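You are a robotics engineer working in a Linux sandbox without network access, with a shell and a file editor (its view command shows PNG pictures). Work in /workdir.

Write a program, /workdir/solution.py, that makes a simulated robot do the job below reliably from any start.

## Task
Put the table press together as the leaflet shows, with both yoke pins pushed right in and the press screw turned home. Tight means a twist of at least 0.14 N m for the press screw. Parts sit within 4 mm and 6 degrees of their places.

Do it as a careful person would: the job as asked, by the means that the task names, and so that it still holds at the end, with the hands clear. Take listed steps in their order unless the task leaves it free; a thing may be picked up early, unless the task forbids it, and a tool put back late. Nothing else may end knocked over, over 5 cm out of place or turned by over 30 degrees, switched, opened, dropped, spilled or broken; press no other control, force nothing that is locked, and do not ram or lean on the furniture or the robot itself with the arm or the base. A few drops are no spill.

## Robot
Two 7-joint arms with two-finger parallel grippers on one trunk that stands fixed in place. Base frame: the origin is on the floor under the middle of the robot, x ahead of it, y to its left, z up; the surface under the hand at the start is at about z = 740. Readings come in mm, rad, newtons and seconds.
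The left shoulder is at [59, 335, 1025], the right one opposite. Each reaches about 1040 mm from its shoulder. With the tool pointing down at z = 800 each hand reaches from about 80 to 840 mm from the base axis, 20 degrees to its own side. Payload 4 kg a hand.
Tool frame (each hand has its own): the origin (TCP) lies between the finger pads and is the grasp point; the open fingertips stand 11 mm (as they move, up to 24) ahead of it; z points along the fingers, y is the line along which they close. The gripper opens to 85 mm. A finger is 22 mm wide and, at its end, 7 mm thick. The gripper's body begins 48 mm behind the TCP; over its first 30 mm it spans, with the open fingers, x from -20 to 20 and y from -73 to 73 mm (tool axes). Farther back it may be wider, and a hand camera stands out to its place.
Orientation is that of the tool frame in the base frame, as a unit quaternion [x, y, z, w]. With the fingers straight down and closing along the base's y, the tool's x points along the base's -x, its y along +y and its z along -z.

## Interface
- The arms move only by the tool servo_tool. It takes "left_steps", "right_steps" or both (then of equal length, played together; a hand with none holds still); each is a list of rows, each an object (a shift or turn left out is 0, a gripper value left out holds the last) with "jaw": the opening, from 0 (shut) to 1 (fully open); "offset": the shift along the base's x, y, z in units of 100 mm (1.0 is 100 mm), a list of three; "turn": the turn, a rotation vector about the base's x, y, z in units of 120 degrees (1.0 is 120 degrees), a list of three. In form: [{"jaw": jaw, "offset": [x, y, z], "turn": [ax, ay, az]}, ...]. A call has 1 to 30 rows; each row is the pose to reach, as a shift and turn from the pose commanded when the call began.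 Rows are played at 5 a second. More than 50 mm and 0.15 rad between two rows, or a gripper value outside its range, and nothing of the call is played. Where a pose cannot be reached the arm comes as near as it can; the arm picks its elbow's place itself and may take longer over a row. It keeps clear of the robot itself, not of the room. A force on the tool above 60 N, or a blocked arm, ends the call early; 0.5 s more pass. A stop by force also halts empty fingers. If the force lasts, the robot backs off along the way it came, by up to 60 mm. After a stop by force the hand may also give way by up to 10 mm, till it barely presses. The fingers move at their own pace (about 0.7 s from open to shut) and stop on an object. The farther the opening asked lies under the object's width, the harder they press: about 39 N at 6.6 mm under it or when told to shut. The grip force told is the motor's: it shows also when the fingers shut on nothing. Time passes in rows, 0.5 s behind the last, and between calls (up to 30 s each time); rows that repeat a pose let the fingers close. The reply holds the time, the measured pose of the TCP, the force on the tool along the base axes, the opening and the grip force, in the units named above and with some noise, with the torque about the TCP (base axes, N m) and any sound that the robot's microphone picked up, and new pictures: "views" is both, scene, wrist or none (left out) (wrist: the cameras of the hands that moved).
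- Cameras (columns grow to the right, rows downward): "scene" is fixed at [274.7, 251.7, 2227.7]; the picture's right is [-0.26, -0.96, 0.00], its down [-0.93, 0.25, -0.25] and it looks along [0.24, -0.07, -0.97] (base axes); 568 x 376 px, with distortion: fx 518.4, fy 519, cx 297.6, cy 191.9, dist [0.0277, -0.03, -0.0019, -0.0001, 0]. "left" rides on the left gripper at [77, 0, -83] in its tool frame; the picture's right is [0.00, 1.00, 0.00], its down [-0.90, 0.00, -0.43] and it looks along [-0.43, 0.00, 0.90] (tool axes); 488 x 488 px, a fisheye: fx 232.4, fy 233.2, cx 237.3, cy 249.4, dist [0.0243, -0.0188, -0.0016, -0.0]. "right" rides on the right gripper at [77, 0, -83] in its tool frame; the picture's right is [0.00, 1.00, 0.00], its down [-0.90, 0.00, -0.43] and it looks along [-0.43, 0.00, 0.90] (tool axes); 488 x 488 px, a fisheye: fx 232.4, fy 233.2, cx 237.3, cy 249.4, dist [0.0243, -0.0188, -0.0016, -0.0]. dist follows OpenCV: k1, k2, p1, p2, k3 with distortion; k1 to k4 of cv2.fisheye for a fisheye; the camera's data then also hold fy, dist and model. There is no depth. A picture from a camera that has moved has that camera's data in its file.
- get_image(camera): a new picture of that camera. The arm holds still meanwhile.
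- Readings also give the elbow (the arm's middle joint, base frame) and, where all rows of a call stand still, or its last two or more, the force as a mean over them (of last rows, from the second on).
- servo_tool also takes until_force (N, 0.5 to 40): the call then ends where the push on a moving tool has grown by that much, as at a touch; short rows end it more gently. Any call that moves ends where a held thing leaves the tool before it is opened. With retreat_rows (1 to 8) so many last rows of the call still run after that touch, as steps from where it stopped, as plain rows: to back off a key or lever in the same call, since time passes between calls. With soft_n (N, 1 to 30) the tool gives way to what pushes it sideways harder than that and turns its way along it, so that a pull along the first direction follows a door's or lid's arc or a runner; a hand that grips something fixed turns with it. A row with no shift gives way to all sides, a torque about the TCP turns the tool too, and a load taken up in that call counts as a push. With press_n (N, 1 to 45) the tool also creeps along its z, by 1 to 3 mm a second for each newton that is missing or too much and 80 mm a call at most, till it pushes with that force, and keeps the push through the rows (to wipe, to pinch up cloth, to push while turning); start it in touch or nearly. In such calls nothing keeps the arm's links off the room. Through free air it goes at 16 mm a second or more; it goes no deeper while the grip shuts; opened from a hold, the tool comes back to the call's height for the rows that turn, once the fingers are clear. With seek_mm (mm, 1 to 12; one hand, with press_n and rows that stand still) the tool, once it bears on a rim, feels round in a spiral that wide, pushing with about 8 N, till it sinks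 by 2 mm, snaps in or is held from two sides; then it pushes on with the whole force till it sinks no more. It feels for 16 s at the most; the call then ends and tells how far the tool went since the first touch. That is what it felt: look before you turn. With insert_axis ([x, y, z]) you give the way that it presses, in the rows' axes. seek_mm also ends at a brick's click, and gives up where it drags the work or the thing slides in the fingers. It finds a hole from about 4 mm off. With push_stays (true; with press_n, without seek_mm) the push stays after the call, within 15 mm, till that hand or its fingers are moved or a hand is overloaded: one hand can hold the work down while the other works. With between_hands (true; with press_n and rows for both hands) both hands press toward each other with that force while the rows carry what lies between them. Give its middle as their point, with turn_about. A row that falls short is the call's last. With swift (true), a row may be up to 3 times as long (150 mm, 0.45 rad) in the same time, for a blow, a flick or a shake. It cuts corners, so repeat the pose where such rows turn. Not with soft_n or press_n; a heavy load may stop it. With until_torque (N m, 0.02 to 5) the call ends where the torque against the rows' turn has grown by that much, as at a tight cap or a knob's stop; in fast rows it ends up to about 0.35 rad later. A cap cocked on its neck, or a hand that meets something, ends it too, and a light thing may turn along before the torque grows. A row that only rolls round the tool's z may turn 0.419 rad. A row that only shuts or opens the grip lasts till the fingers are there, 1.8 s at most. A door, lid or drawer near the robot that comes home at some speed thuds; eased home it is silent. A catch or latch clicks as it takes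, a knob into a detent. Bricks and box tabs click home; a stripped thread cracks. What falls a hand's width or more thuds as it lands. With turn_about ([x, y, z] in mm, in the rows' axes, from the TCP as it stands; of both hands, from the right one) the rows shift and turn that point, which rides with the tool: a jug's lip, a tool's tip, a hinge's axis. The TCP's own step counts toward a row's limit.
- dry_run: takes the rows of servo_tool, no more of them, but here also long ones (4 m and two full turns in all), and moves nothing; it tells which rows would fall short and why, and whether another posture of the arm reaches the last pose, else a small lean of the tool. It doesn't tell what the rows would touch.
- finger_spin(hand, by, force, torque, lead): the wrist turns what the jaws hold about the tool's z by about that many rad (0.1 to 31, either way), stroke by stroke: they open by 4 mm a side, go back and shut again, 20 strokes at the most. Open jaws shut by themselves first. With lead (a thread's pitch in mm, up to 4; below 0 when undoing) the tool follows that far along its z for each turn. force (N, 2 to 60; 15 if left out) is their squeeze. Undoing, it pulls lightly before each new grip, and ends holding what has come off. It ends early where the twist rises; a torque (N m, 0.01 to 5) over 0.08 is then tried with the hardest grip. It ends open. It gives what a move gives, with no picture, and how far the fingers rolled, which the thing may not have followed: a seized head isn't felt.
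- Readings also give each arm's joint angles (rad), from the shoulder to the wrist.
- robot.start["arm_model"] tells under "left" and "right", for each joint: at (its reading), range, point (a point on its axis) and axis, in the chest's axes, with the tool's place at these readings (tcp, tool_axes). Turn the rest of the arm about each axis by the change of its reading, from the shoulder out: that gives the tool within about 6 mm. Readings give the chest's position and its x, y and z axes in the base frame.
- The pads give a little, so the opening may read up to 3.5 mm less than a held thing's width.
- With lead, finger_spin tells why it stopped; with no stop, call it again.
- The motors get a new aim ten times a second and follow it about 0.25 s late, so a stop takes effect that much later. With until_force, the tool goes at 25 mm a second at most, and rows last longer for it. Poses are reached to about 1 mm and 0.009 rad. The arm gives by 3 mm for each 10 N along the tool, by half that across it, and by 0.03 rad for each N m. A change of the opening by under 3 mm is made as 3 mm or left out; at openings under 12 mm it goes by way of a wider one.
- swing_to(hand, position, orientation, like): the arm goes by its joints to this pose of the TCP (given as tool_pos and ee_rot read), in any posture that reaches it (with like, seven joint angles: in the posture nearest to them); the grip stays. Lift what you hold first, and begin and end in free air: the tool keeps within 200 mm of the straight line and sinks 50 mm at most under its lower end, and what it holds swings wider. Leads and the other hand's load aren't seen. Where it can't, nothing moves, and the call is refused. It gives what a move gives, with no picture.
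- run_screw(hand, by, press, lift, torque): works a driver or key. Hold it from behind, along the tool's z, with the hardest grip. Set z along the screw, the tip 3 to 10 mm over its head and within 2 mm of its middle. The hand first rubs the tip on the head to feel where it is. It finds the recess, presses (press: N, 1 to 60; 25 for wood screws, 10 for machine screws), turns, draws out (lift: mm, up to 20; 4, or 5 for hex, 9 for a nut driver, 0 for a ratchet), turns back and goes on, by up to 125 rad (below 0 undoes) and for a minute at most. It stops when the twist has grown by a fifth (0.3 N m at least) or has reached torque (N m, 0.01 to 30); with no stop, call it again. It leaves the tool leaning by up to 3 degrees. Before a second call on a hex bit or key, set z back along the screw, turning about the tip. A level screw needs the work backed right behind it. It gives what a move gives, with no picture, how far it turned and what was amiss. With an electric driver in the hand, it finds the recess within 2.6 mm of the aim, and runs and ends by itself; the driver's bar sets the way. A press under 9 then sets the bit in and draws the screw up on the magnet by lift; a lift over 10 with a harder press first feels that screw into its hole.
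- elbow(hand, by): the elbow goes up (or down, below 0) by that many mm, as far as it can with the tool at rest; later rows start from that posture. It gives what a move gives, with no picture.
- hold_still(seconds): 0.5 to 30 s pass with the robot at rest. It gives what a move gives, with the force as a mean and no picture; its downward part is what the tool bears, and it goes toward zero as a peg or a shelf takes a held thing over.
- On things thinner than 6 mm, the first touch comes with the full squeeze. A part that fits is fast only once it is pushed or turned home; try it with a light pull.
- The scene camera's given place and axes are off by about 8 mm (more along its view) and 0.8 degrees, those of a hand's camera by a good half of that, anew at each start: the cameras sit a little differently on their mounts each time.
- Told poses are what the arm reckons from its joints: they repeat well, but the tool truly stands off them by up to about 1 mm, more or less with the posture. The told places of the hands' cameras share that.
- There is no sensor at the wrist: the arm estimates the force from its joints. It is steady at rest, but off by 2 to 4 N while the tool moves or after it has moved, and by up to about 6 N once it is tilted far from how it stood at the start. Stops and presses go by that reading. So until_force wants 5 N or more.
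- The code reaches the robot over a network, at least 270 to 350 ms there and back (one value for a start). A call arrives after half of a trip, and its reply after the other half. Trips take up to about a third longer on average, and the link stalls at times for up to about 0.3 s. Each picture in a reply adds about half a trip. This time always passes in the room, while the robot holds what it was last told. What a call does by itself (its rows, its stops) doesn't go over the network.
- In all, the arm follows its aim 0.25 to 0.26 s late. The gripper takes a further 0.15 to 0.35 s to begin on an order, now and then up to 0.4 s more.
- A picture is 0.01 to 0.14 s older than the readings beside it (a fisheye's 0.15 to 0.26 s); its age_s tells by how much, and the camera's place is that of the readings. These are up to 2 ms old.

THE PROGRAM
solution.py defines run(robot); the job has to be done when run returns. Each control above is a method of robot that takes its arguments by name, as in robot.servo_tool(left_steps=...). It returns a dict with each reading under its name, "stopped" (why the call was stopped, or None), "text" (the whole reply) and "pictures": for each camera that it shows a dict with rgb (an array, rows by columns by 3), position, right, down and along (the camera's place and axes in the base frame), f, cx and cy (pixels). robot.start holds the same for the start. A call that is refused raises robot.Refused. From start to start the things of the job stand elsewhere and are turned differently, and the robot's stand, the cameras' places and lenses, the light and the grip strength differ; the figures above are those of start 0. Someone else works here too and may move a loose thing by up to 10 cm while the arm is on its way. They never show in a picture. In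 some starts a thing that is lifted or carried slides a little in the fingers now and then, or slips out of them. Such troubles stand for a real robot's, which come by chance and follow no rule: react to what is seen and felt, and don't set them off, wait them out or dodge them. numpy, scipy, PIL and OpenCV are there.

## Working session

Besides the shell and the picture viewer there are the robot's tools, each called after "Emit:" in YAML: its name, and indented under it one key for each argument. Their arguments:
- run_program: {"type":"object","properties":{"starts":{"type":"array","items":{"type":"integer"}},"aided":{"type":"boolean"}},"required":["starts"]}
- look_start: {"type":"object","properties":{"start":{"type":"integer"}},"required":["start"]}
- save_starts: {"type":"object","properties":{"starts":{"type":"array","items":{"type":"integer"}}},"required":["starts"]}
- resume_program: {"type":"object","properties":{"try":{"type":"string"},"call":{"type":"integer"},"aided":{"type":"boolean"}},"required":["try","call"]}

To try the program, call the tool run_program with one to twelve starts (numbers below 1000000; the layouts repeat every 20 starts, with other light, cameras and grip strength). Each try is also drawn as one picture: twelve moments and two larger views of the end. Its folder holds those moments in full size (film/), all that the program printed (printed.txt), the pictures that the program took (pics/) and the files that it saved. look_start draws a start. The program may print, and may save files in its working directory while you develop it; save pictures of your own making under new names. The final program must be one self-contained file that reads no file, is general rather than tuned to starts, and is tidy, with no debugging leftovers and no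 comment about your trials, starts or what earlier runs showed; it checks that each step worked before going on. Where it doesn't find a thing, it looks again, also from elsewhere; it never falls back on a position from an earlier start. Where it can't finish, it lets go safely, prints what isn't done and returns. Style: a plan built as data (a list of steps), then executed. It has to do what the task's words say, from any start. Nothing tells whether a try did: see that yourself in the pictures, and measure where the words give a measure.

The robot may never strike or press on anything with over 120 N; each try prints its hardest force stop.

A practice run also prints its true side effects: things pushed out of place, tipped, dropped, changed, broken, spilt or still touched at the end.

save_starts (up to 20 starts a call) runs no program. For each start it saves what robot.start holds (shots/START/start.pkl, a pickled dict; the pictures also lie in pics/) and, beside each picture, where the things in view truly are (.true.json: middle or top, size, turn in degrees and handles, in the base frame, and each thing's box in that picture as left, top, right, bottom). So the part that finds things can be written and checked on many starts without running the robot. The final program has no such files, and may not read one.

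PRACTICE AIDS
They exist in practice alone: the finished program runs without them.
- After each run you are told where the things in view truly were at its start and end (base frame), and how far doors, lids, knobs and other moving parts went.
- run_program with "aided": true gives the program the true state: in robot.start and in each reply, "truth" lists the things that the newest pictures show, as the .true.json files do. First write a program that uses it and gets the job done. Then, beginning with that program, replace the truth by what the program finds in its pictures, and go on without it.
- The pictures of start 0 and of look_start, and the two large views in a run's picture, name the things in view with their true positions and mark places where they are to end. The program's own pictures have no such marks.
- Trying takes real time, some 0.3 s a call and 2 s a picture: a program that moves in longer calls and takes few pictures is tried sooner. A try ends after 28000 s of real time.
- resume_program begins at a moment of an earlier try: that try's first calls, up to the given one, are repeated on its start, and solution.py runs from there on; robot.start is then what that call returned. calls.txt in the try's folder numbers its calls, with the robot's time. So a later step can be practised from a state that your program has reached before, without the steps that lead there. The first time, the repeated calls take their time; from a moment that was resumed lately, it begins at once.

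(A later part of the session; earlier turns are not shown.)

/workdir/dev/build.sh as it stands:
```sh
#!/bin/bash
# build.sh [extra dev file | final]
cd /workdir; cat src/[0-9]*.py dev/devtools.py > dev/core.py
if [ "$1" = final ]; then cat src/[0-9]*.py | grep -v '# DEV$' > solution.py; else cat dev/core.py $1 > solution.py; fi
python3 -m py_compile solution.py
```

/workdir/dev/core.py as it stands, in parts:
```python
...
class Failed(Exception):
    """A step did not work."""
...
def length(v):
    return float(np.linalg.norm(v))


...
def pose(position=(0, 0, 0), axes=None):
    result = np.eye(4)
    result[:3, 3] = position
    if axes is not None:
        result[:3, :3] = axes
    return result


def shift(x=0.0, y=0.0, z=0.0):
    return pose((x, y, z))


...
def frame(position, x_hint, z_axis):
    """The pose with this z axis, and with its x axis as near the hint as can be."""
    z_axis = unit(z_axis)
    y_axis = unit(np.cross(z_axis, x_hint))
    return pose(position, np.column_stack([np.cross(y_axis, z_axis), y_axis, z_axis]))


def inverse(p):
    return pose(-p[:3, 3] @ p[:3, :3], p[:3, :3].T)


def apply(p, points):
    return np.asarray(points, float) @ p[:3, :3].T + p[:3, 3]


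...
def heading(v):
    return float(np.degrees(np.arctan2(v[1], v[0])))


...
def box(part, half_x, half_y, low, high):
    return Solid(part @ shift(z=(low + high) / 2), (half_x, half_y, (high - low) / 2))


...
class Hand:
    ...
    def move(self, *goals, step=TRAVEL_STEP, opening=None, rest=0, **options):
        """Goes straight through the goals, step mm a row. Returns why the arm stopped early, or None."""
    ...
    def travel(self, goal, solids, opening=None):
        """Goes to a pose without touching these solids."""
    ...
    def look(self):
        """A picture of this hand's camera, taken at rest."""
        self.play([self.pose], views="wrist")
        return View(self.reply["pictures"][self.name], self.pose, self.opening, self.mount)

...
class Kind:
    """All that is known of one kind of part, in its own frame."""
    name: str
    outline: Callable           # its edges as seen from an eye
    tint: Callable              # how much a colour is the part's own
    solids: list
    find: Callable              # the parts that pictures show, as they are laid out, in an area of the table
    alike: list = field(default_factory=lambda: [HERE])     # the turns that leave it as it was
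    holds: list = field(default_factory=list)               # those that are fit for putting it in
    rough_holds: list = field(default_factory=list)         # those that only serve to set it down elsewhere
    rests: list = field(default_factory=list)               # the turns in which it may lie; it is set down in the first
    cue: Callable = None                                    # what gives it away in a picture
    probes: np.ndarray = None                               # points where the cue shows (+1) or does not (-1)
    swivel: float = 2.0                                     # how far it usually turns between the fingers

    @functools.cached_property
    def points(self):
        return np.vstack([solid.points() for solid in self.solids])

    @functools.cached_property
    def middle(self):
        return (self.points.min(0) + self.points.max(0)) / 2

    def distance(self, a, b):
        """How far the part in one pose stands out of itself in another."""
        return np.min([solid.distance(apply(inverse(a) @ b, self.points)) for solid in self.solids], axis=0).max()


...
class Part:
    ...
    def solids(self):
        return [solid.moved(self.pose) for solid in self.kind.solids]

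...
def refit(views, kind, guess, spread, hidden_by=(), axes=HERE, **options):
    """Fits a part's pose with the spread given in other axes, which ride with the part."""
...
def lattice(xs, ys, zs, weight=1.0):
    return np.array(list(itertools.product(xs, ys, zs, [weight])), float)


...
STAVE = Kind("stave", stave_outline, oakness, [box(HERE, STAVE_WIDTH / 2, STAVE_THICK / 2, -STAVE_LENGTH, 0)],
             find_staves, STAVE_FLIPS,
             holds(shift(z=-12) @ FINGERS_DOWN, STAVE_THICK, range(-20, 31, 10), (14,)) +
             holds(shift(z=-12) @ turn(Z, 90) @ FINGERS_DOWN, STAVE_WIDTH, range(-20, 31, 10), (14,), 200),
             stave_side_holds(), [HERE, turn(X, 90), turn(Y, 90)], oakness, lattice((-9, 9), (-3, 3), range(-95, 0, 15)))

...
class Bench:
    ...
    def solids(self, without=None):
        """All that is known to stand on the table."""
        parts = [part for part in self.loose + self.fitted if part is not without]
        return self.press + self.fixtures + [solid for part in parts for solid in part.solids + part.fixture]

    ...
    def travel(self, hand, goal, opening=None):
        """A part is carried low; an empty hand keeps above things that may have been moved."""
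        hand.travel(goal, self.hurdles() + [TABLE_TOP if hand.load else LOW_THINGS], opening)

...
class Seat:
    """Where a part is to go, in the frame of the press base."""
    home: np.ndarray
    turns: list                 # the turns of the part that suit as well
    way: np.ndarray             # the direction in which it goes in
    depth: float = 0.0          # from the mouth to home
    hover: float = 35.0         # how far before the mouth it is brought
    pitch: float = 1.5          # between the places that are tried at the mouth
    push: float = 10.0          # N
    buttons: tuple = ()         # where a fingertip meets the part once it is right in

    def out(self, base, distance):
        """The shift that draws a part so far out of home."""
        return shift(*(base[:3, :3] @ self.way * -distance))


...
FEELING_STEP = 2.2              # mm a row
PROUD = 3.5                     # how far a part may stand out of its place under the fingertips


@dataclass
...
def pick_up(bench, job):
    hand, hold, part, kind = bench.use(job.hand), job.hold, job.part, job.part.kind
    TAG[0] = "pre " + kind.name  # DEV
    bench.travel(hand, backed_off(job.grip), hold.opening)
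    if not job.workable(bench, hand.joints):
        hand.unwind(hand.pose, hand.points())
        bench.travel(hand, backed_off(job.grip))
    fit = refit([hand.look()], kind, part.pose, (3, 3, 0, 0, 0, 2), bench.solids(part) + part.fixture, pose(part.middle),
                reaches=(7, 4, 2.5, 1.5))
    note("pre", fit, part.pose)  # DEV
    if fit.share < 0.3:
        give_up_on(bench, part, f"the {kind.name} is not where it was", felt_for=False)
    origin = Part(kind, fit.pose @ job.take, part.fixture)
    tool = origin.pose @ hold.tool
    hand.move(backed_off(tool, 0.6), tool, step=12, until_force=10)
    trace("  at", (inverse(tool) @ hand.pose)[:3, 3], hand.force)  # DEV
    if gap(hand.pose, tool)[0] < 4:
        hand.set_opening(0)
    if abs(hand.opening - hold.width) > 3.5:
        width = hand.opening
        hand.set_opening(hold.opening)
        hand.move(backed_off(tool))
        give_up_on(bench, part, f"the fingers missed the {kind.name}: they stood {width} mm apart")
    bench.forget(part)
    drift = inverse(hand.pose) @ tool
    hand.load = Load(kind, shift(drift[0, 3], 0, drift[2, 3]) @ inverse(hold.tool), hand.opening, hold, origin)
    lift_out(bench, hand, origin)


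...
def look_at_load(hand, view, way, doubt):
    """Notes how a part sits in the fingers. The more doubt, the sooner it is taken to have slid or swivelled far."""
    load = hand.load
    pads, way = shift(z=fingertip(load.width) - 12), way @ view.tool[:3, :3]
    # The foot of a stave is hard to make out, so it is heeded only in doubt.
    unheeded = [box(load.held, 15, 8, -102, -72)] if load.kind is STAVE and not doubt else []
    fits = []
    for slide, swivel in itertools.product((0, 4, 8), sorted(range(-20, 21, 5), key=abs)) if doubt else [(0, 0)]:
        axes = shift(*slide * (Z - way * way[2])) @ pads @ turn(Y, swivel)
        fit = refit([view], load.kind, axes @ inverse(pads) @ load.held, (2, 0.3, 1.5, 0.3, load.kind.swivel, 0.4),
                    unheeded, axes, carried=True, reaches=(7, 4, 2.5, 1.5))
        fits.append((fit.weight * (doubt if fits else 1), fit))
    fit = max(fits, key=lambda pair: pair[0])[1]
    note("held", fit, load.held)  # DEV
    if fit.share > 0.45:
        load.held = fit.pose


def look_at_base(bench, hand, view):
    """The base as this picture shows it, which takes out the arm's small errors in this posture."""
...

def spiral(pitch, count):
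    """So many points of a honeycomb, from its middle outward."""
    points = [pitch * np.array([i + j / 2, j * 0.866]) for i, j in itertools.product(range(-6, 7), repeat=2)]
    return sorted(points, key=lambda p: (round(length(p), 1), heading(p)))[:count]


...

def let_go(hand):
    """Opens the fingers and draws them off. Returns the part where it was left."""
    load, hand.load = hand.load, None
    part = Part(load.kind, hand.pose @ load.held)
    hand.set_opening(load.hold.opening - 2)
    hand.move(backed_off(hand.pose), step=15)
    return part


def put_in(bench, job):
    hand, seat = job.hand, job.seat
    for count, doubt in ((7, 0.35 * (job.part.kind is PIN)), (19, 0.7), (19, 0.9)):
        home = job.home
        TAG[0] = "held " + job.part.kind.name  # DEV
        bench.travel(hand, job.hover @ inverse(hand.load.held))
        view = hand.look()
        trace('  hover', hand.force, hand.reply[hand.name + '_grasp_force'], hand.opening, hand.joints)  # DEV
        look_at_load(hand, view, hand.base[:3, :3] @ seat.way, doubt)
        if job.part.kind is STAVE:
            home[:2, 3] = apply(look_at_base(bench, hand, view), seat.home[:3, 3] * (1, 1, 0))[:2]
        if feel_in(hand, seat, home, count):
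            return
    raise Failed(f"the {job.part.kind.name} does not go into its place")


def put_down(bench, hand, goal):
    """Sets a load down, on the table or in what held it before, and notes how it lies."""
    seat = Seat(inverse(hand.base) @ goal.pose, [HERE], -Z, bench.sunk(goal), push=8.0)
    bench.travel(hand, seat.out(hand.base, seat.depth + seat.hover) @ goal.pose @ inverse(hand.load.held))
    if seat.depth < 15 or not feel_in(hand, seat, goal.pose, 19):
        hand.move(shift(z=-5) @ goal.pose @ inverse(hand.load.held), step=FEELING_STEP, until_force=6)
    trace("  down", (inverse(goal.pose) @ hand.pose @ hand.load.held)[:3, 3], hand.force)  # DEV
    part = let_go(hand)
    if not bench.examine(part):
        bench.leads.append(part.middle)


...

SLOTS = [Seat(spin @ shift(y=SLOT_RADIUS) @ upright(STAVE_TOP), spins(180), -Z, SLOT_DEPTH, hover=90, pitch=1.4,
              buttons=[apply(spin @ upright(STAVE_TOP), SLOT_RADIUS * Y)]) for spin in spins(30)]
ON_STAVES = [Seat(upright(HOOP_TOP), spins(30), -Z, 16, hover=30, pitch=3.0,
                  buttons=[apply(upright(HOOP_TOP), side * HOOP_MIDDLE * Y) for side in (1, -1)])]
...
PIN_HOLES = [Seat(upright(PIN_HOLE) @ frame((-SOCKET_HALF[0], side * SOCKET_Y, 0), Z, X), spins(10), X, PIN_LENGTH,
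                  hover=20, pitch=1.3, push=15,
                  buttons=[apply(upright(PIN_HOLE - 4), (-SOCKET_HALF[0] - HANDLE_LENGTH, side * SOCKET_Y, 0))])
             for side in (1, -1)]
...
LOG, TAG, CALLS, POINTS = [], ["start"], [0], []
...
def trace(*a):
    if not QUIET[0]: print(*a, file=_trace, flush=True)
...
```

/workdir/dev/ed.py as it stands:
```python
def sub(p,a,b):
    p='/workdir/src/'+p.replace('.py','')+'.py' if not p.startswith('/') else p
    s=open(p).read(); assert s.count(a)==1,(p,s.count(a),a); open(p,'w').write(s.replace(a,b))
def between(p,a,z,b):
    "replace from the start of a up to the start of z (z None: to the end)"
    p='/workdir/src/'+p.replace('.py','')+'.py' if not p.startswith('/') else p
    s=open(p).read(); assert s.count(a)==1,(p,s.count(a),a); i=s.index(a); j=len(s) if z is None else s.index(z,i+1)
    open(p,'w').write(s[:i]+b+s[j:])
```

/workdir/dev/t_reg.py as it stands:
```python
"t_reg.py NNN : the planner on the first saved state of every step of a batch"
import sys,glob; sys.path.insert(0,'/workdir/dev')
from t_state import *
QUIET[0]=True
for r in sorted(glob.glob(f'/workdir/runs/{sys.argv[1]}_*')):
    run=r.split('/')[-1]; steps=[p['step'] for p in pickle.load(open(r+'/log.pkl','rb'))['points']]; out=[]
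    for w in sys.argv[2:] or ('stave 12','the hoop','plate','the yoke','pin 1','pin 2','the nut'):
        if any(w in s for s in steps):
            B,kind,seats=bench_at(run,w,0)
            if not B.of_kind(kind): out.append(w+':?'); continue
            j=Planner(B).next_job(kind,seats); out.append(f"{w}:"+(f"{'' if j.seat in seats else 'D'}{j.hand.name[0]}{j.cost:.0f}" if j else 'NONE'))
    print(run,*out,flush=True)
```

```bash
cd /workdir && cp -r src bak/src_ctx10 && python3 - <<'E'
import sys; sys.path.insert(0,'dev')
from ed import *
sub('60_parts',"""    swivel: float = 2.0                                     # how far it usually turns between the fingers
""","""    swivel: float = 2.0                                     # how far it usually turns between the fingers
    leeway: float = 3.0                                     # how far it usually is from where it was found
""")
sub('60_parts',"""oakness, lattice((-9, 9), (-3, 3), range(-95, 0, 15)))""","""oakness, lattice((-9, 9), (-3, 3), range(-95, 0, 15)),
             leeway=1.0)""")
sub('80_fit',"""    fit = refit([hand.look()], kind, part.pose, (3, 3, 0, 0, 0, 2), bench.solids(part) + part.fixture, pose(part.middle),
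                reaches=(7, 4, 2.5, 1.5))""","""    fit = refit([hand.look()], kind, part.pose, (kind.leeway, kind.leeway, 0, 0, 0, 2), bench.solids(part) + part.fixture,
                pose(part.middle), reaches=(7, 4, 2.5, 1.5))""")
sub('80_fit',"""    # The foot of a stave is hard to make out, so it is heeded only in doubt.
    unheeded = [box(load.held, 15, 8, -102, -72)] if load.kind is STAVE and not doubt else []
""","")
sub('80_fit',"""                    unheeded, axes, carried=True, reaches=(7, 4, 2.5, 1.5))""","""                    axes=axes, carried=True, reaches=(7, 4, 2.5, 1.5))""")
between('80_fit','def spiral(','def let_go','''def spiral(pitch, count, stretch):
    """So many points of a honeycomb from its middle outward, so many times farther along x than along y."""
    points = [pitch * np.array([i + j / 2, j * 0.866]) for i, j in itertools.product(range(-6, 7), repeat=2)]
    return sorted(points, key=lambda p: (round(length(p / (stretch, 1)), 1), heading(p)))[:count]


def feel_in(hand, seat, home, count):
    """Tries at the mouth, here and there, till the part goes in. Returns whether it did.

    A part that has slid in the fingers meets the rim early or late; depths count from where it was felt.
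    """
    load, way = hand.load, hand.base[:3, :3] @ seat.way
    across = frame((0, 0, 0), np.cross(hand.pose[:3, 1], way) + 0.01 * (X + Y), way)[:3, :3]

    def tool_at(offset, depth):
        return shift(*(across @ (*offset, depth - seat.depth))) @ home @ inverse(load.held)

    def depth_now():
        return seat.depth + (hand.at - tool_at((0, 0), seat.depth)[:3, 3]) @ way

    def on_to(depth):
        return shift(*(way * (depth - depth_now()))) @ hand.pose

    rim = 0.0
    hand.move(tool_at((0, 0), -seat.hover), step=25)
    for offset in spiral(seat.pitch, count, seat.stretch):
        hand.move(tool_at(offset, min(rim - 4, -20)), step=25)
        hand.move(tool_at(offset, rim + 8), step=FEELING_STEP, until_force=6)
        first = depth_now()  # DEV
        if depth_now() < rim + 5:
            rim = depth_now() - 1.5
            trace(f"  peck {offset} {first:.1f}")  # DEV
        else:
            hand.move(on_to(rim + seat.depth + 4), step=3, until_force=seat.push, soft_n=3)
            trace(f"  peck {offset} {first:.1f} then {depth_now():.1f}/{seat.depth:.1f}", hand.force, (inverse(home) @ hand.pose @ hand.load.held)[:3, 3])  # DEV
            if depth_now() > max(rim, -LONGEST_SLIDE) + seat.depth / 2 + 2:
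                return True
        hand.move(on_to(min(rim - 4, -20)), step=8)
    hand.move(on_to(min(rim, 0) - seat.hover), step=10)
    load.held = shift(*(-rim * way @ hand.pose[:3, :3])) @ load.held
    return False


''')
sub('80_fit',"""PROUD = 3.5                     # how far a part may stand out of its place under the fingertips
""","""PROUD = 3.5                     # how far a part may stand out of its place under the fingertips
LONGEST_SLIDE = 10.0            # of a part between the fingers
""")
between('80_fit','def put_in(','def put_down','''def put_in(bench, job):
    hand, seat = job.hand, job.seat
    for count, doubt in seat.rounds:
        home = job.home
        TAG[0] = "held " + job.part.kind.name  # DEV
        bench.travel(hand, job.hover @ inverse(hand.load.held))
        view = hand.look()
        trace('  hover', hand.force, hand.reply[hand.name + '_grasp_force'], hand.opening, hand.joints)  # DEV
        if doubt is not None:
            look_at_load(hand, view, hand.base[:3, :3] @ seat.way, doubt)
        if job.part.kind is STAVE:
            home[:2, 3] = apply(look_at_base(bench, hand, view), seat.home[:3, 3] * (1, 1, 0))[:2]
        if feel_in(hand, seat, home, count):
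            return
    raise Failed(f"the {job.part.kind.name} does not go into its place")


''')
sub('75_jobs',"""    pitch: float = 1.5          # between the places that are tried at the mouth
""","""    pitch: float = 1.5          # between the places that are tried at the mouth
    stretch: float = 1.0        # how much farther these reach along the finger pads than across them
    rounds: tuple = ((7, 0.0), (19, 0.7), (19, 0.9))    # how many are tried, after a look at the load with how much doubt
""")
sub('90_plan',"""SLOT_DEPTH, hover=90, pitch=1.4,
              buttons""","""SLOT_DEPTH, hover=90, pitch=1.4,
              stretch=2.0, rounds=((13, None), (23, None), (19, 0.9)),
              buttons""")
sub('90_plan',"""hover=20, pitch=1.3, push=15,
""","""hover=20, pitch=1.3, push=15, rounds=((7, 0.35), (19, 0.7), (19, 0.9)),
""")
E
grep -n "def frame" -A10 src/10_geometry.py; grep -n "def length" -A4 src/10_geometry.py; dev/build.sh; cd dev; python3 -c "
from core import *
print(np.array(spiral(1.4,23,2.0)).round(1).tolist())
print(np.array(spiral(1.3,7,1.0)).round(1).tolist())"; cd ..; grep -n "Seat(" src/*
```

```text
74:def frame(position, x_hint, z_axis):
75-    """The pose with this z axis, and with its x axis as near the hint as can be."""
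76-    z_axis = unit(z_axis)
77-    y_axis = unit(np.cross(z_axis, x_hint))
78-    return pose(position, np.column_stack([np.cross(y_axis, z_axis), y_axis, z_axis]))
79-
80-
81-def inverse(p):
82-    return pose(-p[:3, 3] @ p[:3, :3], p[:3, :3].T)
83-
84-
37:def length(v):
38-    return float(np.linalg.norm(v))
39-
40-
41-def wrap(angle, period=360.0):
[[0.0, 0.0], [1.4, 0.0], [-1.4, 0.0], [-0.7, -1.2], [0.7, -1.2], [0.7, 1.2], [-0.7, 1.2], [2.8, 0.0], [-2.8, 0.0], [-2.1, -1.2], [2.1, -1.2], [2.1, 1.2], [-2.1, 1.2], [-3.5, -1.2], [3.5, -1.2], [4.2, 0.0], [3.5, 1.2], [-3.5, 1.2], [-4.2, 0.0], [0.0, -2.4], [0.0, 2.4], [-1.4, -2.4], [1.4, -2.4]]
[[0.0, 0.0], [-0.6, -1.1], [0.6, -1.1], [1.3, 0.0], [0.6, 1.1], [-0.6, 1.1], [-1.3, 0.0]]
src/75_jobs.py:169:                yield [Seat(inverse(base) @ shift(*spot[:2]) @ spin @ lying, kind.alike, -Z)
src/80_fit.py:187:    seat = Seat(inverse(hand.base) @ goal.pose, [HERE], -Z, bench.sunk(goal), push=8.0)
src/90_plan.py:13:SLOTS = [Seat(spin @ shift(y=SLOT_RADIUS) @ upright(STAVE_TOP), spins(180), -Z, SLOT_DEPTH, hover=90, pitch=1.4,
src/90_plan.py:16:ON_STAVES = [Seat(upright(HOOP_TOP), spins(30), -Z, 16, hover=30, pitch=3.0,
src/90_plan.py:18:ON_FLOOR = [Seat(HERE, spins(15), -Z, HOOP_TOP - FLOOR_TOP, hover=25, pitch=2.5, buttons=[PLATE_HEIGHT * Z])]
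src/90_plan.py:19:SOCKETS = [Seat(upright(NUT_TOP), spins(180), -Z, SOCKET_TOP + YOKE_HEIGHT - NUT_TOP, hover=25, pitch=1.8, push=12,
src/90_plan.py:21:PIN_HOLES = [Seat(upright(PIN_HOLE) @ frame((-SOCKET_HALF[0], side * SOCKET_Y, 0), Z, X), spins(10), X, PIN_LENGTH,
src/90_plan.py:25:NUT = [Seat(upright(NUT_TOP - 22), spins(15), -Z, 22, hover=25, pitch=1.3, push=8,
```

```bash
cd /workdir && (OMP_NUM_THREADS=1 timeout 560 python3 dev/t_reg.py 022 > /tmp/reg22.txt 2>&1 &) ; OMP_NUM_THREADS=1 timeout 560 python3 dev/t_reg.py 025; sleep 5; cat /tmp/reg22.txt
```

```text
025_start100 stave 12:r28 the hoop:l28
025_start101 stave 12:r28 the hoop:l26
025_start102 stave 12:r26 the hoop:l23 plate:l26 the yoke:r24 pin 1:l58 pin 2:l63 the nut:r27
025_start103 stave 12:r48 the hoop:l28
025_start104 stave 12:r28 the hoop:l27
025_start105 stave 12:r27 the hoop:l28
025_start106 stave 12:r29
025_start107 stave 12:r44 the hoop:l29
025_start108 stave 12:r28 the hoop:l26
025_start109 stave 12:r26 the hoop:l25
025_start110 stave 12:r28 the hoop:l25
025_start111 stave 12:l29 the hoop:l25 plate:l27 the yoke:r29 pin 1:r51 pin 2:l76 the nut:r128
022_start64 stave 12:r26 the hoop:l27 plate:l27 the yoke:r39 pin 1:l57 pin 2:l90
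022_start65 stave 12:r27 the hoop:l28 plate:l27 the yoke:r24 pin 1:l52 pin 2:l53 the nut:r26
022_start66 stave 12:r28 the hoop:l28 plate:l27 the yoke:r39 pin 1:r51 pin 2:l98 the nut:l160
```

Emit:
run_program:
  starts: [112,113,114,115,116,117,118,119,120,121,122,123]

```text
start 112: the program ran to its end; ended at 1492 s after 586 calls; force stops 0; side effects: none; picture: runs/027_start112/film.png
truly, at the start (base frame, mm): oak stave middle [471.0, 295.0, 796.0], turned -76.0 degrees; oak stave middle [511.0, 305.0, 796.0], turned -76.0 degrees; oak stave middle [552.0, 315.0, 796.0], turned -76.0 degrees; oak stave middle [593.0, 326.0, 796.0], turned -76.0 degrees; oak stave middle [634.0, 336.0, 796.0], turned -76.0 degrees; oak stave middle [674.0, 346.0, 796.0], turned -76.0 degrees; oak stave middle [467.0, -135.0, 796.0], turned -84.0 degrees; oak stave middle [509.0, -131.0, 796.0], turned -84.0 degrees; oak stave middle [551.0, -127.0, 796.0], turned -84.0 degrees; oak stave middle [593.0, -122.0, 796.0], turned -84.0 degrees; oak stave middle [634.0, -118.0, 796.0], turned -84.0 degrees; oak stave middle [676.0, -114.0, 796.0], turned -84.0 degrees; yoke pin middle [555.0, -233.0, 758.0], turned -100.0 degrees; yoke pin middle [547.0, -276.0, 758.0], turned -100.0 degrees; top hoop middle [506.0, 541.0, 749.0], turned -118.0 degrees; pressing plate middle [724.0, 478.0, 787.0], turned 18.0 degrees
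truly, at the end (base frame, mm): oak stave middle [645.0, 102.0, 835.0], turned -60.0 degrees; oak stave middle [622.0, 15.0, 835.0], turned 30.0 degrees; oak stave middle [654.0, 70.0, 835.0], turned 90.0 degrees; oak stave middle [622.0, 125.0, 835.0], turned -30.0 degrees; oak stave middle [645.0, 38.0, 835.0], turned 60.0 degrees; oak stave middle [590.0, 134.0, 835.0], turned 0.0 degrees; oak stave middle [558.0, 15.0, 835.0], turned -30.0 degrees; oak stave middle [558.0, 125.0, 835.0], turned 30.0 degrees; oak stave middle [590.0, 6.0, 835.0], turned 0.0 degrees; yoke pin middle [573.0, -46.0, 786.0], turned -90.0 degrees; top hoop middle [590.0, 70.0, 879.0], turned -149.0 degrees; pressing plate middle [590.0, 70.0, 854.0], turned -72.0 degrees; press yoke middle [590.0, 70.0, 858.0], turned 90.0 degrees; press screw middle [590.0, 70.0, 942.0], turned -176.0 degrees; yoke stand middle [597.0, -400.0, 755.0], turned -14.0 degrees
the press is assembled

start 113: the program ran to its end; ended at 1342 s after 559 calls; force stops 0; side effects: none; picture: runs/027_start113/film.png
truly, at the start (base frame, mm): oak stave middle [351.0, 382.0, 796.0], turned -94.0 degrees; oak stave middle [393.0, 379.0, 796.0], turned -94.0 degrees; oak stave middle [435.0, 376.0, 796.0], turned -94.0 degrees; oak stave middle [476.0, 372.0, 796.0], turned -94.0 degrees; oak stave middle [518.0, 369.0, 796.0], turned -94.0 degrees; oak stave middle [560.0, 366.0, 796.0], turned -94.0 degrees; oak stave middle [264.0, -16.0, 796.0], turned -90.0 degrees; oak stave middle [306.0, -16.0, 796.0], turned -90.0 degrees; oak stave middle [348.0, -17.0, 796.0], turned -90.0 degrees; oak stave middle [390.0, -17.0, 796.0], turned -90.0 degrees; oak stave middle [432.0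, -17.0, 796.0], turned -90.0 degrees; oak stave middle [474.0, -18.0, 796.0], turned -90.0 degrees; yoke pin middle [337.0, -84.0, 758.0], turned -85.0 degrees; yoke pin middle [340.0, -128.0, 758.0], turned -85.0 degrees; top hoop middle [314.0, 600.0, 749.0], turned 1.0 degrees; pressing plate middle [476.0, 512.0, 787.0], turned 8.0 degrees
truly, at the end (base frame, mm): oak stave middle [454.0, 170.0, 835.0], turned 90.0 degrees; oak stave middle [335.0, 202.0, 835.0], turned -120.0 degrees; oak stave middle [446.0, 138.0, 835.0], turned 60.0 degrees; oak stave middle [390.0, 106.0, 835.0], turned 0.0 degrees; oak stave middle [326.0, 170.0, 835.0], turned -91.0 degrees; oak stave middle [358.0, 115.0, 835.0], turned 150.0 degrees; oak stave middle [334.0, 138.0, 835.0], turned -60.0 degrees; oak stave middle [446.0, 202.0, 835.0], turned -60.0 degrees; oak stave middle [358.0, 226.0, 835.0], turned -150.0 degrees; yoke pin middle [373.0, 285.0, 786.0], turned -90.0 degrees; yoke pin middle [373.0, 54.0, 786.0], turned -90.0 degrees; top hoop middle [390.0, 170.0, 879.0], turned -58.0 degrees; pressing plate middle [389.0, 170.0, 854.0], turned 98.0 degrees; press yoke middle [390.0, 170.0, 859.0], turned 90.0 degrees; press screw middle [390.0, 170.0, 942.0], turned -166.0 degrees; leaflet middle [711.0, 411.0, 873.0], turned -93.0 degrees
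put the pressing plate inside: the pressing plate is not where it was
the press is assembled

start 114: the program ran to its end; ended at 1493 s after 605 calls; force stops 0; side effects: none; picture: runs/027_start114/film.png
truly, at the start (base frame, mm): oak stave middle [593.0, 258.0, 796.0], turned -88.0 degrees; oak stave middle [635.0, 260.0, 796.0], turned -88.0 degrees; oak stave middle [677.0, 262.0, 796.0], turned -88.0 degrees; oak stave middle [719.0, 263.0, 796.0], turned -88.0 degrees; oak stave middle [761.0, 265.0, 796.0], turned -88.0 degrees; oak stave middle [803.0, 267.0, 796.0], turned -88.0 degrees; oak stave middle [467.0, -163.0, 796.0], turned -86.0 degrees; oak stave middle [509.0, -161.0, 796.0], turned -86.0 degrees; oak stave middle [551.0, -158.0, 796.0], turned -86.0 degrees; oak stave middle [593.0, -155.0, 796.0], turned -86.0 degrees; oak stave middle [635.0, -152.0, 796.0], turned -86.0 degrees; oak stave middle [677.0, -149.0, 796.0], turned -86.0 degrees; yoke pin middle [567.0, -230.0, 758.0], turned -89.0 degrees; yoke pin middle [568.0, -274.0, 758.0], turned -89.0 degrees; top hoop middle [531.0, 496.0, 749.0], turned 155.0 degrees; pressing plate middle [733.0, 438.0, 787.0], turned 76.0 degrees
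truly, at the end (base frame, mm): oak stave middle [645.0, 102.0, 835.0], turned -60.0 degrees; oak stave middle [654.0, 70.0, 835.0], turned 90.0 degrees; oak stave middle [622.0, 15.0, 835.0], turned 30.0 degrees; oak stave middle [645.0, 38.0, 835.0], turned -121.0 degrees; oak stave middle [526.0, 70.0, 835.0], turned 90.0 degrees; oak stave middle [558.0, 126.0, 835.0], turned -150.0 degrees; oak stave middle [590.0, 6.0, 835.0], turned 0.0 degrees; oak stave middle [558.0, 15.0, 835.0], turned -30.0 degrees; oak stave middle [535.0, 102.0, 835.0], turned 60.0 degrees; yoke pin middle [573.0, 186.0, 786.0], turned -91.0 degrees; yoke pin middle [573.0, -45.0, 786.0], turned -89.0 degrees; top hoop middle [590.0, 70.0, 879.0], turned -144.0 degrees; pressing plate middle [591.0, 71.0, 854.0], turned -15.0 degrees; press yoke middle [590.0, 70.0, 858.0], turned 90.0 degrees; press screw middle [590.0, 70.0, 942.0], turned 88.0 degrees; yoke stand middle [613.0, -374.0, 755.0], turned -8.0 degrees
put the hoop over the staves: the fingers missed the hoop: they stood 0.0 mm apart
the press is assembled

start 115: the program ran to its end; ended at 3252 s after 1016 calls; force stops 0; side effects: none; picture: runs/027_start115/film.png
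truly, at the start (base frame, mm): oak stave middle [422.0, 358.0, 796.0], turned -80.0 degrees; oak stave middle [464.0, 365.0, 796.0], turned -80.0 degrees; oak stave middle [505.0, 372.0, 796.0], turned -80.0 degrees; oak stave middle [547.0, 379.0, 796.0], turned -80.0 degrees; oak stave middle [588.0, 386.0, 796.0], turned -80.0 degrees; oak stave middle [629.0, 393.0, 796.0], turned -80.0 degrees; oak stave middle [419.0, -67.0, 796.0], turned -92.0 degrees; oak stave middle [461.0, -69.0, 796.0], turned -92.0 degrees; oak stave middle [503.0, -70.0, 796.0], turned -92.0 degrees; oak stave middle [545.0, -72.0, 796.0], turned -92.0 degrees; oak stave middle [587.0, -73.0, 796.0], turned -92.0 degrees; oak stave middle [629.0, -75.0, 796.0], turned -92.0 degrees; yoke pin middle [500.0, -178.0, 758.0], turned -59.0 degrees; yoke pin middle [523.0, -216.0, 758.0], turned -59.0 degrees; top hoop middle [639.0, 581.0, 749.0], turned -35.0 degrees; pressing plate middle [715.0, 115.0, 787.0], turned 157.0 degrees
truly, at the end (base frame, mm): oak stave middle [604.0, 120.0, 835.0], turned 90.0 degrees; oak stave middle [595.0, 152.0, 835.0], turned -60.0 degrees; oak stave middle [596.0, 88.0, 835.0], turned 60.0 degrees; oak stave middle [508.0, 65.0, 835.0], turned 149.0 degrees; oak stave middle [484.0, 88.0, 835.0], turned 122.0 degrees; oak stave middle [540.0, 56.0, 835.0], turned -180.0 degrees; oak stave middle [475.0, 120.0, 835.0], turned -90.0 degrees; yoke pin middle [523.0, 4.0, 786.0], turned -90.0 degrees; yoke pin middle [523.0, 236.0, 786.0], turned -92.0 degrees; top hoop middle [540.0, 120.0, 879.0], turned -64.0 degrees; pressing plate middle [544.0, 121.0, 853.0], turned 66.0 degrees; press yoke middle [542.0, 120.0, 859.0], turned 90.0 degrees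; press screw middle [513.0, 122.0, 862.0], turned -56.0 degrees; slotted block middle [526.0, 376.0, 752.0], turned -81.0 degrees
put the press screw into the nut: the press screw is felt -4.1 mm off its place
put the press screw into the nut: the press screw does not come to lie so that it can be put in
put the press screw into the nut: the press screw does not come to lie so that it can be put in
put the press screw into the nut: the press screw does not come to lie so that it can be put in
put the press screw into the nut: the press screw does not come to lie so that it can be put in
put the press screw into the nut: the press screw does not come to lie so that it can be put in
put the press screw into the nut: the press screw does not come to lie so that it can be put in
not done: put the press screw into the nut; turn the press screw home

start 116: the program ran to its end; ended at 1388 s after 586 calls; force stops 0; side effects: none; picture: runs/027_start116/film.png
truly, at the start (base frame, mm): oak stave middle [372.0, 328.0, 796.0], turned -95.0 degrees; oak stave middle [414.0, 325.0, 796.0], turned -95.0 degrees; oak stave middle [455.0, 321.0, 796.0], turned -95.0 degrees; oak stave middle [497.0, 318.0, 796.0], turned -95.0 degrees; oak stave middle [539.0, 314.0, 796.0], turned -95.0 degrees; oak stave middle [581.0, 311.0, 796.0], turned -95.0 degrees; oak stave middle [451.0, -95.0, 796.0], turned -70.0 degrees; oak stave middle [490.0, -80.0, 796.0], turned -70.0 degrees; oak stave middle [529.0, -66.0, 796.0], turned -70.0 degrees; oak stave middle [569.0, -51.0, 796.0], turned -70.0 degrees; oak stave middle [608.0, -37.0, 796.0], turned -70.0 degrees; oak stave middle [648.0, -23.0, 796.0], turned -70.0 degrees; yoke pin middle [444.0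, -177.0, 758.0], turned -107.0 degrees; yoke pin middle [431.0, -219.0, 758.0], turned -107.0 degrees; top hoop middle [453.0, 580.0, 749.0], turned 9.0 degrees; pressing plate middle [626.0, 450.0, 787.0], turned -104.0 degrees
truly, at the end (base frame, mm): oak stave middle [554.0, 120.0, 835.0], turned 90.0 degrees; oak stave middle [490.0, 56.0, 835.0], turned 0.0 degrees; oak stave middle [546.0, 88.0, 835.0], turned 60.0 degrees; oak stave middle [522.0, 176.0, 835.0], turned -30.0 degrees; oak stave middle [490.0, 184.0, 835.0], turned 0.0 degrees; oak stave middle [435.0, 152.0, 835.0], turned 60.0 degrees; oak stave middle [426.0, 120.0, 835.0], turned 90.0 degrees; oak stave middle [458.0, 175.0, 835.0], turned 30.0 degrees; oak stave middle [435.0, 88.0, 835.0], turned -60.0 degrees; oak stave middle [545.0, 152.0, 835.0], turned -60.0 degrees; yoke pin middle [473.0, 4.0, 786.0], turned -90.0 degrees; yoke pin middle [473.0, 236.0, 786.0], turned -90.0 degrees; top hoop middle [490.0, 120.0, 879.0], turned 70.0 degrees; pressing plate middle [489.0, 120.0, 854.0], turned 167.0 degrees; press yoke middle [490.0, 120.0, 859.0], turned 90.0 degrees; press screw middle [490.0, 120.0, 942.0], turned -154.0 degrees
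the press is assembled

start 117: the program ran to its end; ended at 1596 s after 671 calls; force stops 0; side effects: none; picture: runs/027_start117/film.png
truly, at the start (base frame, mm): oak stave middle [342.0, 271.0, 796.0], turned -95.0 degrees; oak stave middle [383.0, 267.0, 796.0], turned -95.0 degrees; oak stave middle [425.0, 264.0, 796.0], turned -95.0 degrees; oak stave middle [467.0, 261.0, 796.0], turned -95.0 degrees; oak stave middle [509.0, 257.0, 796.0], turned -95.0 degrees; oak stave middle [551.0, 254.0, 796.0], turned -95.0 degrees; oak stave middle [323.0, -141.0, 796.0], turned -90.0 degrees; oak stave middle [365.0, -141.0, 796.0], turned -90.0 degrees; oak stave middle [407.0, -141.0, 796.0], turned -90.0 degrees; oak stave middle [449.0, -140.0, 796.0], turned -90.0 degrees; oak stave middle [491.0, -140.0, 796.0], turned -90.0 degrees; oak stave middle [533.0, -140.0, 796.0], turned -90.0 degrees; yoke pin middle [421.0, -224.0, 758.0], turned -100.0 degrees; yoke pin middle [414.0, -268.0, 758.0], turned -100.0 degrees; top hoop middle [399.0, 478.0, 749.0], turned -179.0 degrees; pressing plate middle [578.0, 477.0, 787.0], turned -2.0 degrees
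truly, at the end (base frame, mm): oak stave middle [384.0, 102.0, 835.0], turned -120.0 degrees; oak stave middle [440.0, 134.0, 835.0], turned 0.0 degrees; oak stave middle [472.0, 126.0, 835.0], turned -30.0 degrees; oak stave middle [408.0, 126.0, 835.0], turned -150.0 degrees; oak stave middle [440.0, 6.0, 835.0], turned 0.0 degrees; oak stave middle [376.0, 70.0, 835.0], turned -89.0 degrees; oak stave middle [495.0, 102.0, 835.0], turned -60.0 degrees; oak stave middle [495.0, 38.0, 835.0], turned -120.0 degrees; oak stave middle [385.0, 38.0, 835.0], turned 120.0 degrees; oak stave middle [472.0, 15.0, 835.0], turned 30.0 degrees; oak stave middle [408.0, 15.0, 835.0], turned -30.0 degrees; yoke pin middle [423.0, -46.0, 786.0], turned -90.0 degrees; yoke pin middle [423.0, 186.0, 786.0], turned -90.0 degrees; top hoop middle [440.0, 71.0, 879.0], turned -179.0 degrees; pressing plate middle [440.0, 69.0, 854.0], turned -91.0 degrees; press yoke middle [440.0, 71.0, 858.0], turned 90.0 degrees
the press is assembled

start 118: the program ran to its end; ended at 1435 s after 579 calls; force stops 0; side effects: none; picture: runs/027_start118/film.png
truly, at the start (base frame, mm): oak stave middle [345.0, 395.0, 796.0], turned -99.0 degrees; oak stave middle [386.0, 389.0, 796.0], turned -99.0 degrees; oak stave middle [428.0, 382.0, 796.0], turned -99.0 degrees; oak stave middle [469.0, 375.0, 796.0], turned -99.0 degrees; oak stave middle [511.0, 369.0, 796.0], turned -99.0 degrees; oak stave middle [552.0, 362.0, 796.0], turned -99.0 degrees; oak stave middle [329.0, -66.0, 796.0], turned -91.0 degrees; oak stave middle [371.0, -67.0, 796.0], turned -91.0 degrees; oak stave middle [413.0, -68.0, 796.0], turned -91.0 degrees; oak stave middle [455.0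, -69.0, 796.0], turned -91.0 degrees; oak stave middle [497.0, -70.0, 796.0], turned -91.0 degrees; oak stave middle [539.0, -71.0, 796.0], turned -91.0 degrees; yoke pin middle [415.0, -203.0, 758.0], turned -113.0 degrees; yoke pin middle [398.0, -244.0, 758.0], turned -113.0 degrees; top hoop middle [463.0, 568.0, 749.0], turned -25.0 degrees; pressing plate middle [577.0, 159.0, 787.0], turned 79.0 degrees
truly, at the end (base frame, mm): oak stave middle [440.0, 184.0, 835.0], turned 0.0 degrees; oak stave middle [495.0, 152.0, 835.0], turned -60.0 degrees; oak stave middle [408.0, 65.0, 835.0], turned -30.0 degrees; oak stave middle [440.0, 56.0, 835.0], turned 0.0 degrees; oak stave middle [472.0, 175.0, 835.0], turned -30.0 degrees; oak stave middle [376.0, 120.0, 835.0], turned -90.0 degrees; oak stave middle [408.0, 176.0, 835.0], turned -150.0 degrees; oak stave middle [384.0, 88.0, 835.0], turned 120.0 degrees; oak stave middle [385.0, 152.0, 835.0], turned -120.0 degrees; oak stave middle [472.0, 64.0, 835.0], turned -150.0 degrees; yoke pin middle [423.0, 236.0, 786.0], turned -90.0 degrees; yoke pin middle [423.0, 5.0, 786.0], turned -90.0 degrees; top hoop middle [439.0, 120.0, 879.0], turned 33.0 degrees; pressing plate middle [441.0, 120.0, 854.0], turned -13.0 degrees; press yoke middle [440.0, 120.0, 858.0], turned 90.0 degrees; press screw middle [440.0, 120.0, 942.0], turned 177.0 degrees
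stand stave 6 in a slot: the stave slipped out of the left hand
the press is assembled

start 119: the program ran to its end; ended at 1402 s after 562 calls; force stops 0; side effects: none; picture: runs/027_start119/film.png
truly, at the start (base frame, mm): oak stave middle [426.0, 375.0, 796.0], turned -100.0 degrees; oak stave middle [467.0, 368.0, 796.0], turned -100.0 degrees; oak stave middle [509.0, 361.0, 796.0], turned -100.0 degrees; oak stave middle [550.0, 354.0, 796.0], turned -100.0 degrees; oak stave middle [592.0, 347.0, 796.0], turned -100.0 degrees; oak stave middle [633.0, 340.0, 796.0], turned -100.0 degrees; oak stave middle [369.0, -13.0, 796.0], turned -94.0 degrees; oak stave middle [411.0, -16.0, 796.0], turned -94.0 degrees; oak stave middle [453.0, -19.0, 796.0], turned -94.0 degrees; oak stave middle [494.0, -22.0, 796.0], turned -94.0 degrees; oak stave middle [536.0, -25.0, 796.0], turned -94.0 degrees; oak stave middle [578.0, -28.0, 796.0], turned -94.0 degrees; yoke pin middle [442.0, -121.0, 758.0], turned -99.0 degrees; yoke pin middle [435.0, -164.0, 758.0], turned -99.0 degrees; top hoop middle [409.0, 520.0, 749.0], turned 179.0 degrees; pressing plate middle [565.0, 485.0, 787.0], turned -173.0 degrees
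truly, at the end (base frame, mm): oak stave middle [522.0, 225.0, 835.0], turned -30.0 degrees; oak stave middle [554.0, 170.0, 835.0], turned 90.0 degrees; oak stave middle [545.0, 202.0, 835.0], turned -60.0 degrees; oak stave middle [545.0, 138.0, 835.0], turned 60.0 degrees; oak stave middle [458.0, 225.0, 835.0], turned -151.0 degrees; oak stave middle [490.0, 234.0, 835.0], turned 0.0 degrees; oak stave middle [434.0, 202.0, 835.0], turned -120.0 degrees; oak stave middle [490.0, 106.0, 835.0], turned 179.0 degrees; oak stave middle [434.0, 138.0, 835.0], turned 120.0 degrees; oak stave middle [458.0, 115.0, 835.0], turned 151.0 degrees; oak stave middle [426.0, 170.0, 835.0], turned -90.0 degrees; yoke pin middle [472.0, 286.0, 786.0], turned -91.0 degrees; yoke pin middle [472.0, 55.0, 786.0], turned -89.0 degrees; top hoop middle [490.0, 170.0, 879.0], turned -151.0 degrees; pressing plate middle [491.0, 169.0, 854.0], turned 96.0 degrees; press yoke middle [490.0, 170.0, 858.0], turned 90.0 degrees
the press is assembled

start 120: the program ran to its end; ended at 1327 s after 552 calls; force stops 0; side effects: none; picture: runs/027_start120/film.png
truly, at the start (base frame, mm): oak stave middle [552.0, 328.0, 796.0], turned -82.0 degrees; oak stave middle [594.0, 333.0, 796.0], turned -82.0 degrees; oak stave middle [635.0, 339.0, 796.0], turned -82.0 degrees; oak stave middle [677.0, 345.0, 796.0], turned -82.0 degrees; oak stave middle [718.0, 351.0, 796.0], turned -82.0 degrees; oak stave middle [760.0, 357.0, 796.0], turned -82.0 degrees; oak stave middle [462.0, -99.0, 796.0], turned -94.0 degrees; oak stave middle [504.0, -102.0, 796.0], turned -94.0 degrees; oak stave middle [546.0, -105.0, 796.0], turned -94.0 degrees; oak stave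 middle [587.0, -108.0, 796.0], turned -94.0 degrees; oak stave middle [629.0, -110.0, 796.0], turned -94.0 degrees; oak stave middle [671.0, -113.0, 796.0], turned -94.0 degrees; yoke pin middle [556.0, -182.0, 758.0], turned -95.0 degrees; yoke pin middle [551.0, -226.0, 758.0], turned -95.0 degrees; top hoop middle [532.0, 543.0, 749.0], turned 179.0 degrees; pressing plate middle [740.0, 600.0, 787.0], turned 110.0 degrees
truly, at the end (base frame, mm): oak stave middle [622.0, 64.0, 835.0], turned 30.0 degrees; oak stave middle [535.0, 152.0, 835.0], turned -120.0 degrees; oak stave middle [622.0, 175.0, 835.0], turned -30.0 degrees; oak stave middle [558.0, 175.0, 835.0], turned -150.0 degrees; oak stave middle [590.0, 184.0, 835.0], turned 180.0 degrees; oak stave middle [526.0, 120.0, 835.0], turned -91.0 degrees; oak stave middle [645.0, 152.0, 835.0], turned -60.0 degrees; oak stave middle [654.0, 120.0, 835.0], turned 90.0 degrees; oak stave middle [590.0, 56.0, 835.0], turned 180.0 degrees; oak stave middle [535.0, 88.0, 835.0], turned -60.0 degrees; yoke pin middle [573.0, 4.0, 786.0], turned -90.0 degrees; yoke pin middle [573.0, 236.0, 786.0], turned -91.0 degrees; top hoop middle [590.0, 119.0, 879.0], turned 0.0 degrees; pressing plate middle [590.0, 119.0, 854.0], turned -100.0 degrees; press yoke middle [590.0, 120.0, 858.0], turned 90.0 degrees; press screw middle [590.0, 120.0, 942.0], turned -65.0 degrees
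put the hoop over the staves: the fingers missed the hoop: they stood 36.0 mm apart
the press is assembled

start 121: the program ran to its end; ended at 1321 s after 542 calls; force stops 0; side effects: none; picture: runs/027_start121/film.png
truly, at the start (base frame, mm): oak stave middle [463.0, 404.0, 796.0], turned -111.0 degrees; oak stave middle [503.0, 389.0, 796.0], turned -111.0 degrees; oak stave middle [542.0, 374.0, 796.0], turned -111.0 degrees; oak stave middle [581.0, 359.0, 796.0], turned -111.0 degrees; oak stave middle [620.0, 344.0, 796.0], turned -111.0 degrees; oak stave middle [659.0, 329.0, 796.0], turned -111.0 degrees; oak stave middle [464.0, -60.0, 796.0], turned -67.0 degrees; oak stave middle [502.0, -43.0, 796.0], turned -67.0 degrees; oak stave middle [541.0, -27.0, 796.0], turned -67.0 degrees; oak stave middle [580.0, -10.0, 796.0], turned -67.0 degrees; oak stave middle [618.0, 7.0, 796.0], turned -67.0 degrees; oak stave middle [657.0, 23.0, 796.0], turned -67.0 degrees; yoke pin middle [423.0, -137.0, 758.0], turned -89.0 degrees; yoke pin middle [424.0, -181.0, 758.0], turned -89.0 degrees; top hoop middle [443.0, 612.0, 749.0], turned 31.0 degrees; pressing plate middle [643.0, 534.0, 787.0], turned -113.0 degrees
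truly, at the end (base frame, mm): oak stave middle [426.0, 170.0, 835.0], turned -90.0 degrees; oak stave middle [458.0, 225.0, 835.0], turned -150.0 degrees; oak stave middle [522.0, 115.0, 835.0], turned 30.0 degrees; oak stave middle [545.0, 202.0, 835.0], turned -60.0 degrees; oak stave middle [490.0, 106.0, 835.0], turned 0.0 degrees; oak stave middle [458.0, 115.0, 835.0], turned -30.0 degrees; oak stave middle [435.0, 138.0, 835.0], turned -60.0 degrees; oak stave middle [435.0, 202.0, 835.0], turned 60.0 degrees; oak stave middle [490.0, 234.0, 835.0], turned 0.0 degrees; yoke pin middle [473.0, 54.0, 786.0], turned -90.0 degrees; yoke pin middle [473.0, 285.0, 786.0], turned -90.0 degrees; top hoop middle [490.0, 170.0, 879.0], turned 89.0 degrees; pressing plate middle [490.0, 171.0, 854.0], turned -114.0 degrees; press yoke middle [490.0, 170.0, 858.0], turned 90.0 degrees; press screw middle [490.0, 170.0, 942.0], turned -98.0 degrees; slotted block middle [561.0, 367.0, 752.0], turned -111.0 degrees
the press is assembled

start 122: the program ran to its end; ended at 1459 s after 592 calls; force stops 0; side effects: none; picture: runs/027_start122/film.png
truly, at the start (base frame, mm): oak stave middle [405.0, 286.0, 796.0], turned -104.0 degrees; oak stave middle [446.0, 276.0, 796.0], turned -104.0 degrees; oak stave middle [487.0, 266.0, 796.0], turned -104.0 degrees; oak stave middle [528.0, 256.0, 796.0], turned -104.0 degrees; oak stave middle [568.0, 246.0, 796.0], turned -104.0 degrees; oak stave middle [609.0, 237.0, 796.0], turned -104.0 degrees; oak stave middle [371.0, -157.0, 796.0], turned -82.0 degrees; oak stave middle [413.0, -152.0, 796.0], turned -82.0 degrees; oak stave middle [454.0, -146.0, 796.0], turned -82.0 degrees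; oak stave middle [496.0, -140.0, 796.0], turned -82.0 degrees; oak stave middle [538.0, -134.0, 796.0], turned -82.0 degrees; oak stave middle [579.0, -129.0, 796.0], turned -82.0 degrees; yoke pin middle [401.0, -228.0, 758.0], turned -90.0 degrees; yoke pin middle [401.0, -272.0, 758.0], turned -90.0 degrees; top hoop middle [385.0, 472.0, 749.0], turned -102.0 degrees; pressing plate middle [612.0, 472.0, 787.0], turned 132.0 degrees
truly, at the end (base frame, mm): oak stave middle [496.0, 102.0, 835.0], turned -60.0 degrees; oak stave middle [504.0, 70.0, 835.0], turned -90.0 degrees; oak stave middle [495.0, 38.0, 835.0], turned 60.0 degrees; oak stave middle [440.0, 6.0, 835.0], turned 0.0 degrees; oak stave middle [384.0, 38.0, 835.0], turned 120.0 degrees; oak stave middle [440.0, 134.0, 835.0], turned 180.0 degrees; oak stave middle [384.0, 102.0, 835.0], turned 60.0 degrees; oak stave middle [376.0, 70.0, 835.0], turned 90.0 degrees; oak stave middle [408.0, 15.0, 835.0], turned -30.0 degrees; oak stave middle [408.0, 126.0, 835.0], turned 30.0 degrees; yoke pin middle [423.0, 186.0, 786.0], turned -90.0 degrees; yoke pin middle [423.0, -46.0, 786.0], turned -90.0 degrees; top hoop middle [440.0, 69.0, 879.0], turned -72.0 degrees; pressing plate middle [441.0, 70.0, 854.0], turned 42.0 degrees; press yoke middle [440.0, 71.0, 859.0], turned 90.0 degrees; press screw middle [440.0, 71.0, 942.0], turned 107.0 degrees
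the press is assembled

start 123: the program ran to its end; ended at 1326 s after 549 calls; force stops 0; side effects: none; picture: runs/027_start123/film.png
truly, at the start (base frame, mm): oak stave middle [540.0, 389.0, 796.0], turned -99.0 degrees; oak stave middle [582.0, 383.0, 796.0], turned -99.0 degrees; oak stave middle [623.0, 376.0, 796.0], turned -99.0 degrees; oak stave middle [665.0, 369.0, 796.0], turned -99.0 degrees; oak stave middle [706.0, 363.0, 796.0], turned -99.0 degrees; oak stave middle [747.0, 356.0, 796.0], turned -99.0 degrees; oak stave middle [479.0, 1.0, 796.0], turned -101.0 degrees; oak stave middle [520.0, -8.0, 796.0], turned -101.0 degrees; oak stave middle [561.0, -16.0, 796.0], turned -101.0 degrees; oak stave middle [603.0, -24.0, 796.0], turned -101.0 degrees; oak stave middle [644.0, -32.0, 796.0], turned -101.0 degrees; oak stave middle [685.0, -40.0, 796.0], turned -101.0 degrees; yoke pin middle [540.0, -126.0, 758.0], turned -87.0 degrees; yoke pin middle [542.0, -170.0, 758.0], turned -87.0 degrees; top hoop middle [562.0, 552.0, 749.0], turned -60.0 degrees; pressing plate middle [762.0, 649.0, 787.0], turned 22.0 degrees
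truly, at the end (base frame, mm): oak stave middle [645.0, 202.0, 835.0], turned -60.0 degrees; oak stave middle [622.0, 115.0, 835.0], turned -150.0 degrees; oak stave middle [526.0, 170.0, 835.0], turned -90.0 degrees; oak stave middle [654.0, 170.0, 835.0], turned 90.0 degrees; oak stave middle [590.0, 106.0, 835.0], turned 0.0 degrees; oak stave middle [534.0, 202.0, 835.0], turned -120.0 degrees; oak stave middle [645.0, 138.0, 835.0], turned 60.0 degrees; oak stave middle [534.0, 138.0, 835.0], turned -60.0 degrees; oak stave middle [590.0, 234.0, 835.0], turned 0.0 degrees; yoke pin middle [573.0, 54.0, 786.0], turned -90.0 degrees; yoke pin middle [573.0, 286.0, 786.0], turned -90.0 degrees; top hoop middle [589.0, 170.0, 879.0], turned -1.0 degrees; pressing plate middle [592.0, 170.0, 854.0], turned 68.0 degrees; press yoke middle [590.0, 171.0, 858.0], turned 90.0 degrees; press screw middle [590.0, 171.0, 942.0], turned 179.0 degrees
the press is assembled
```

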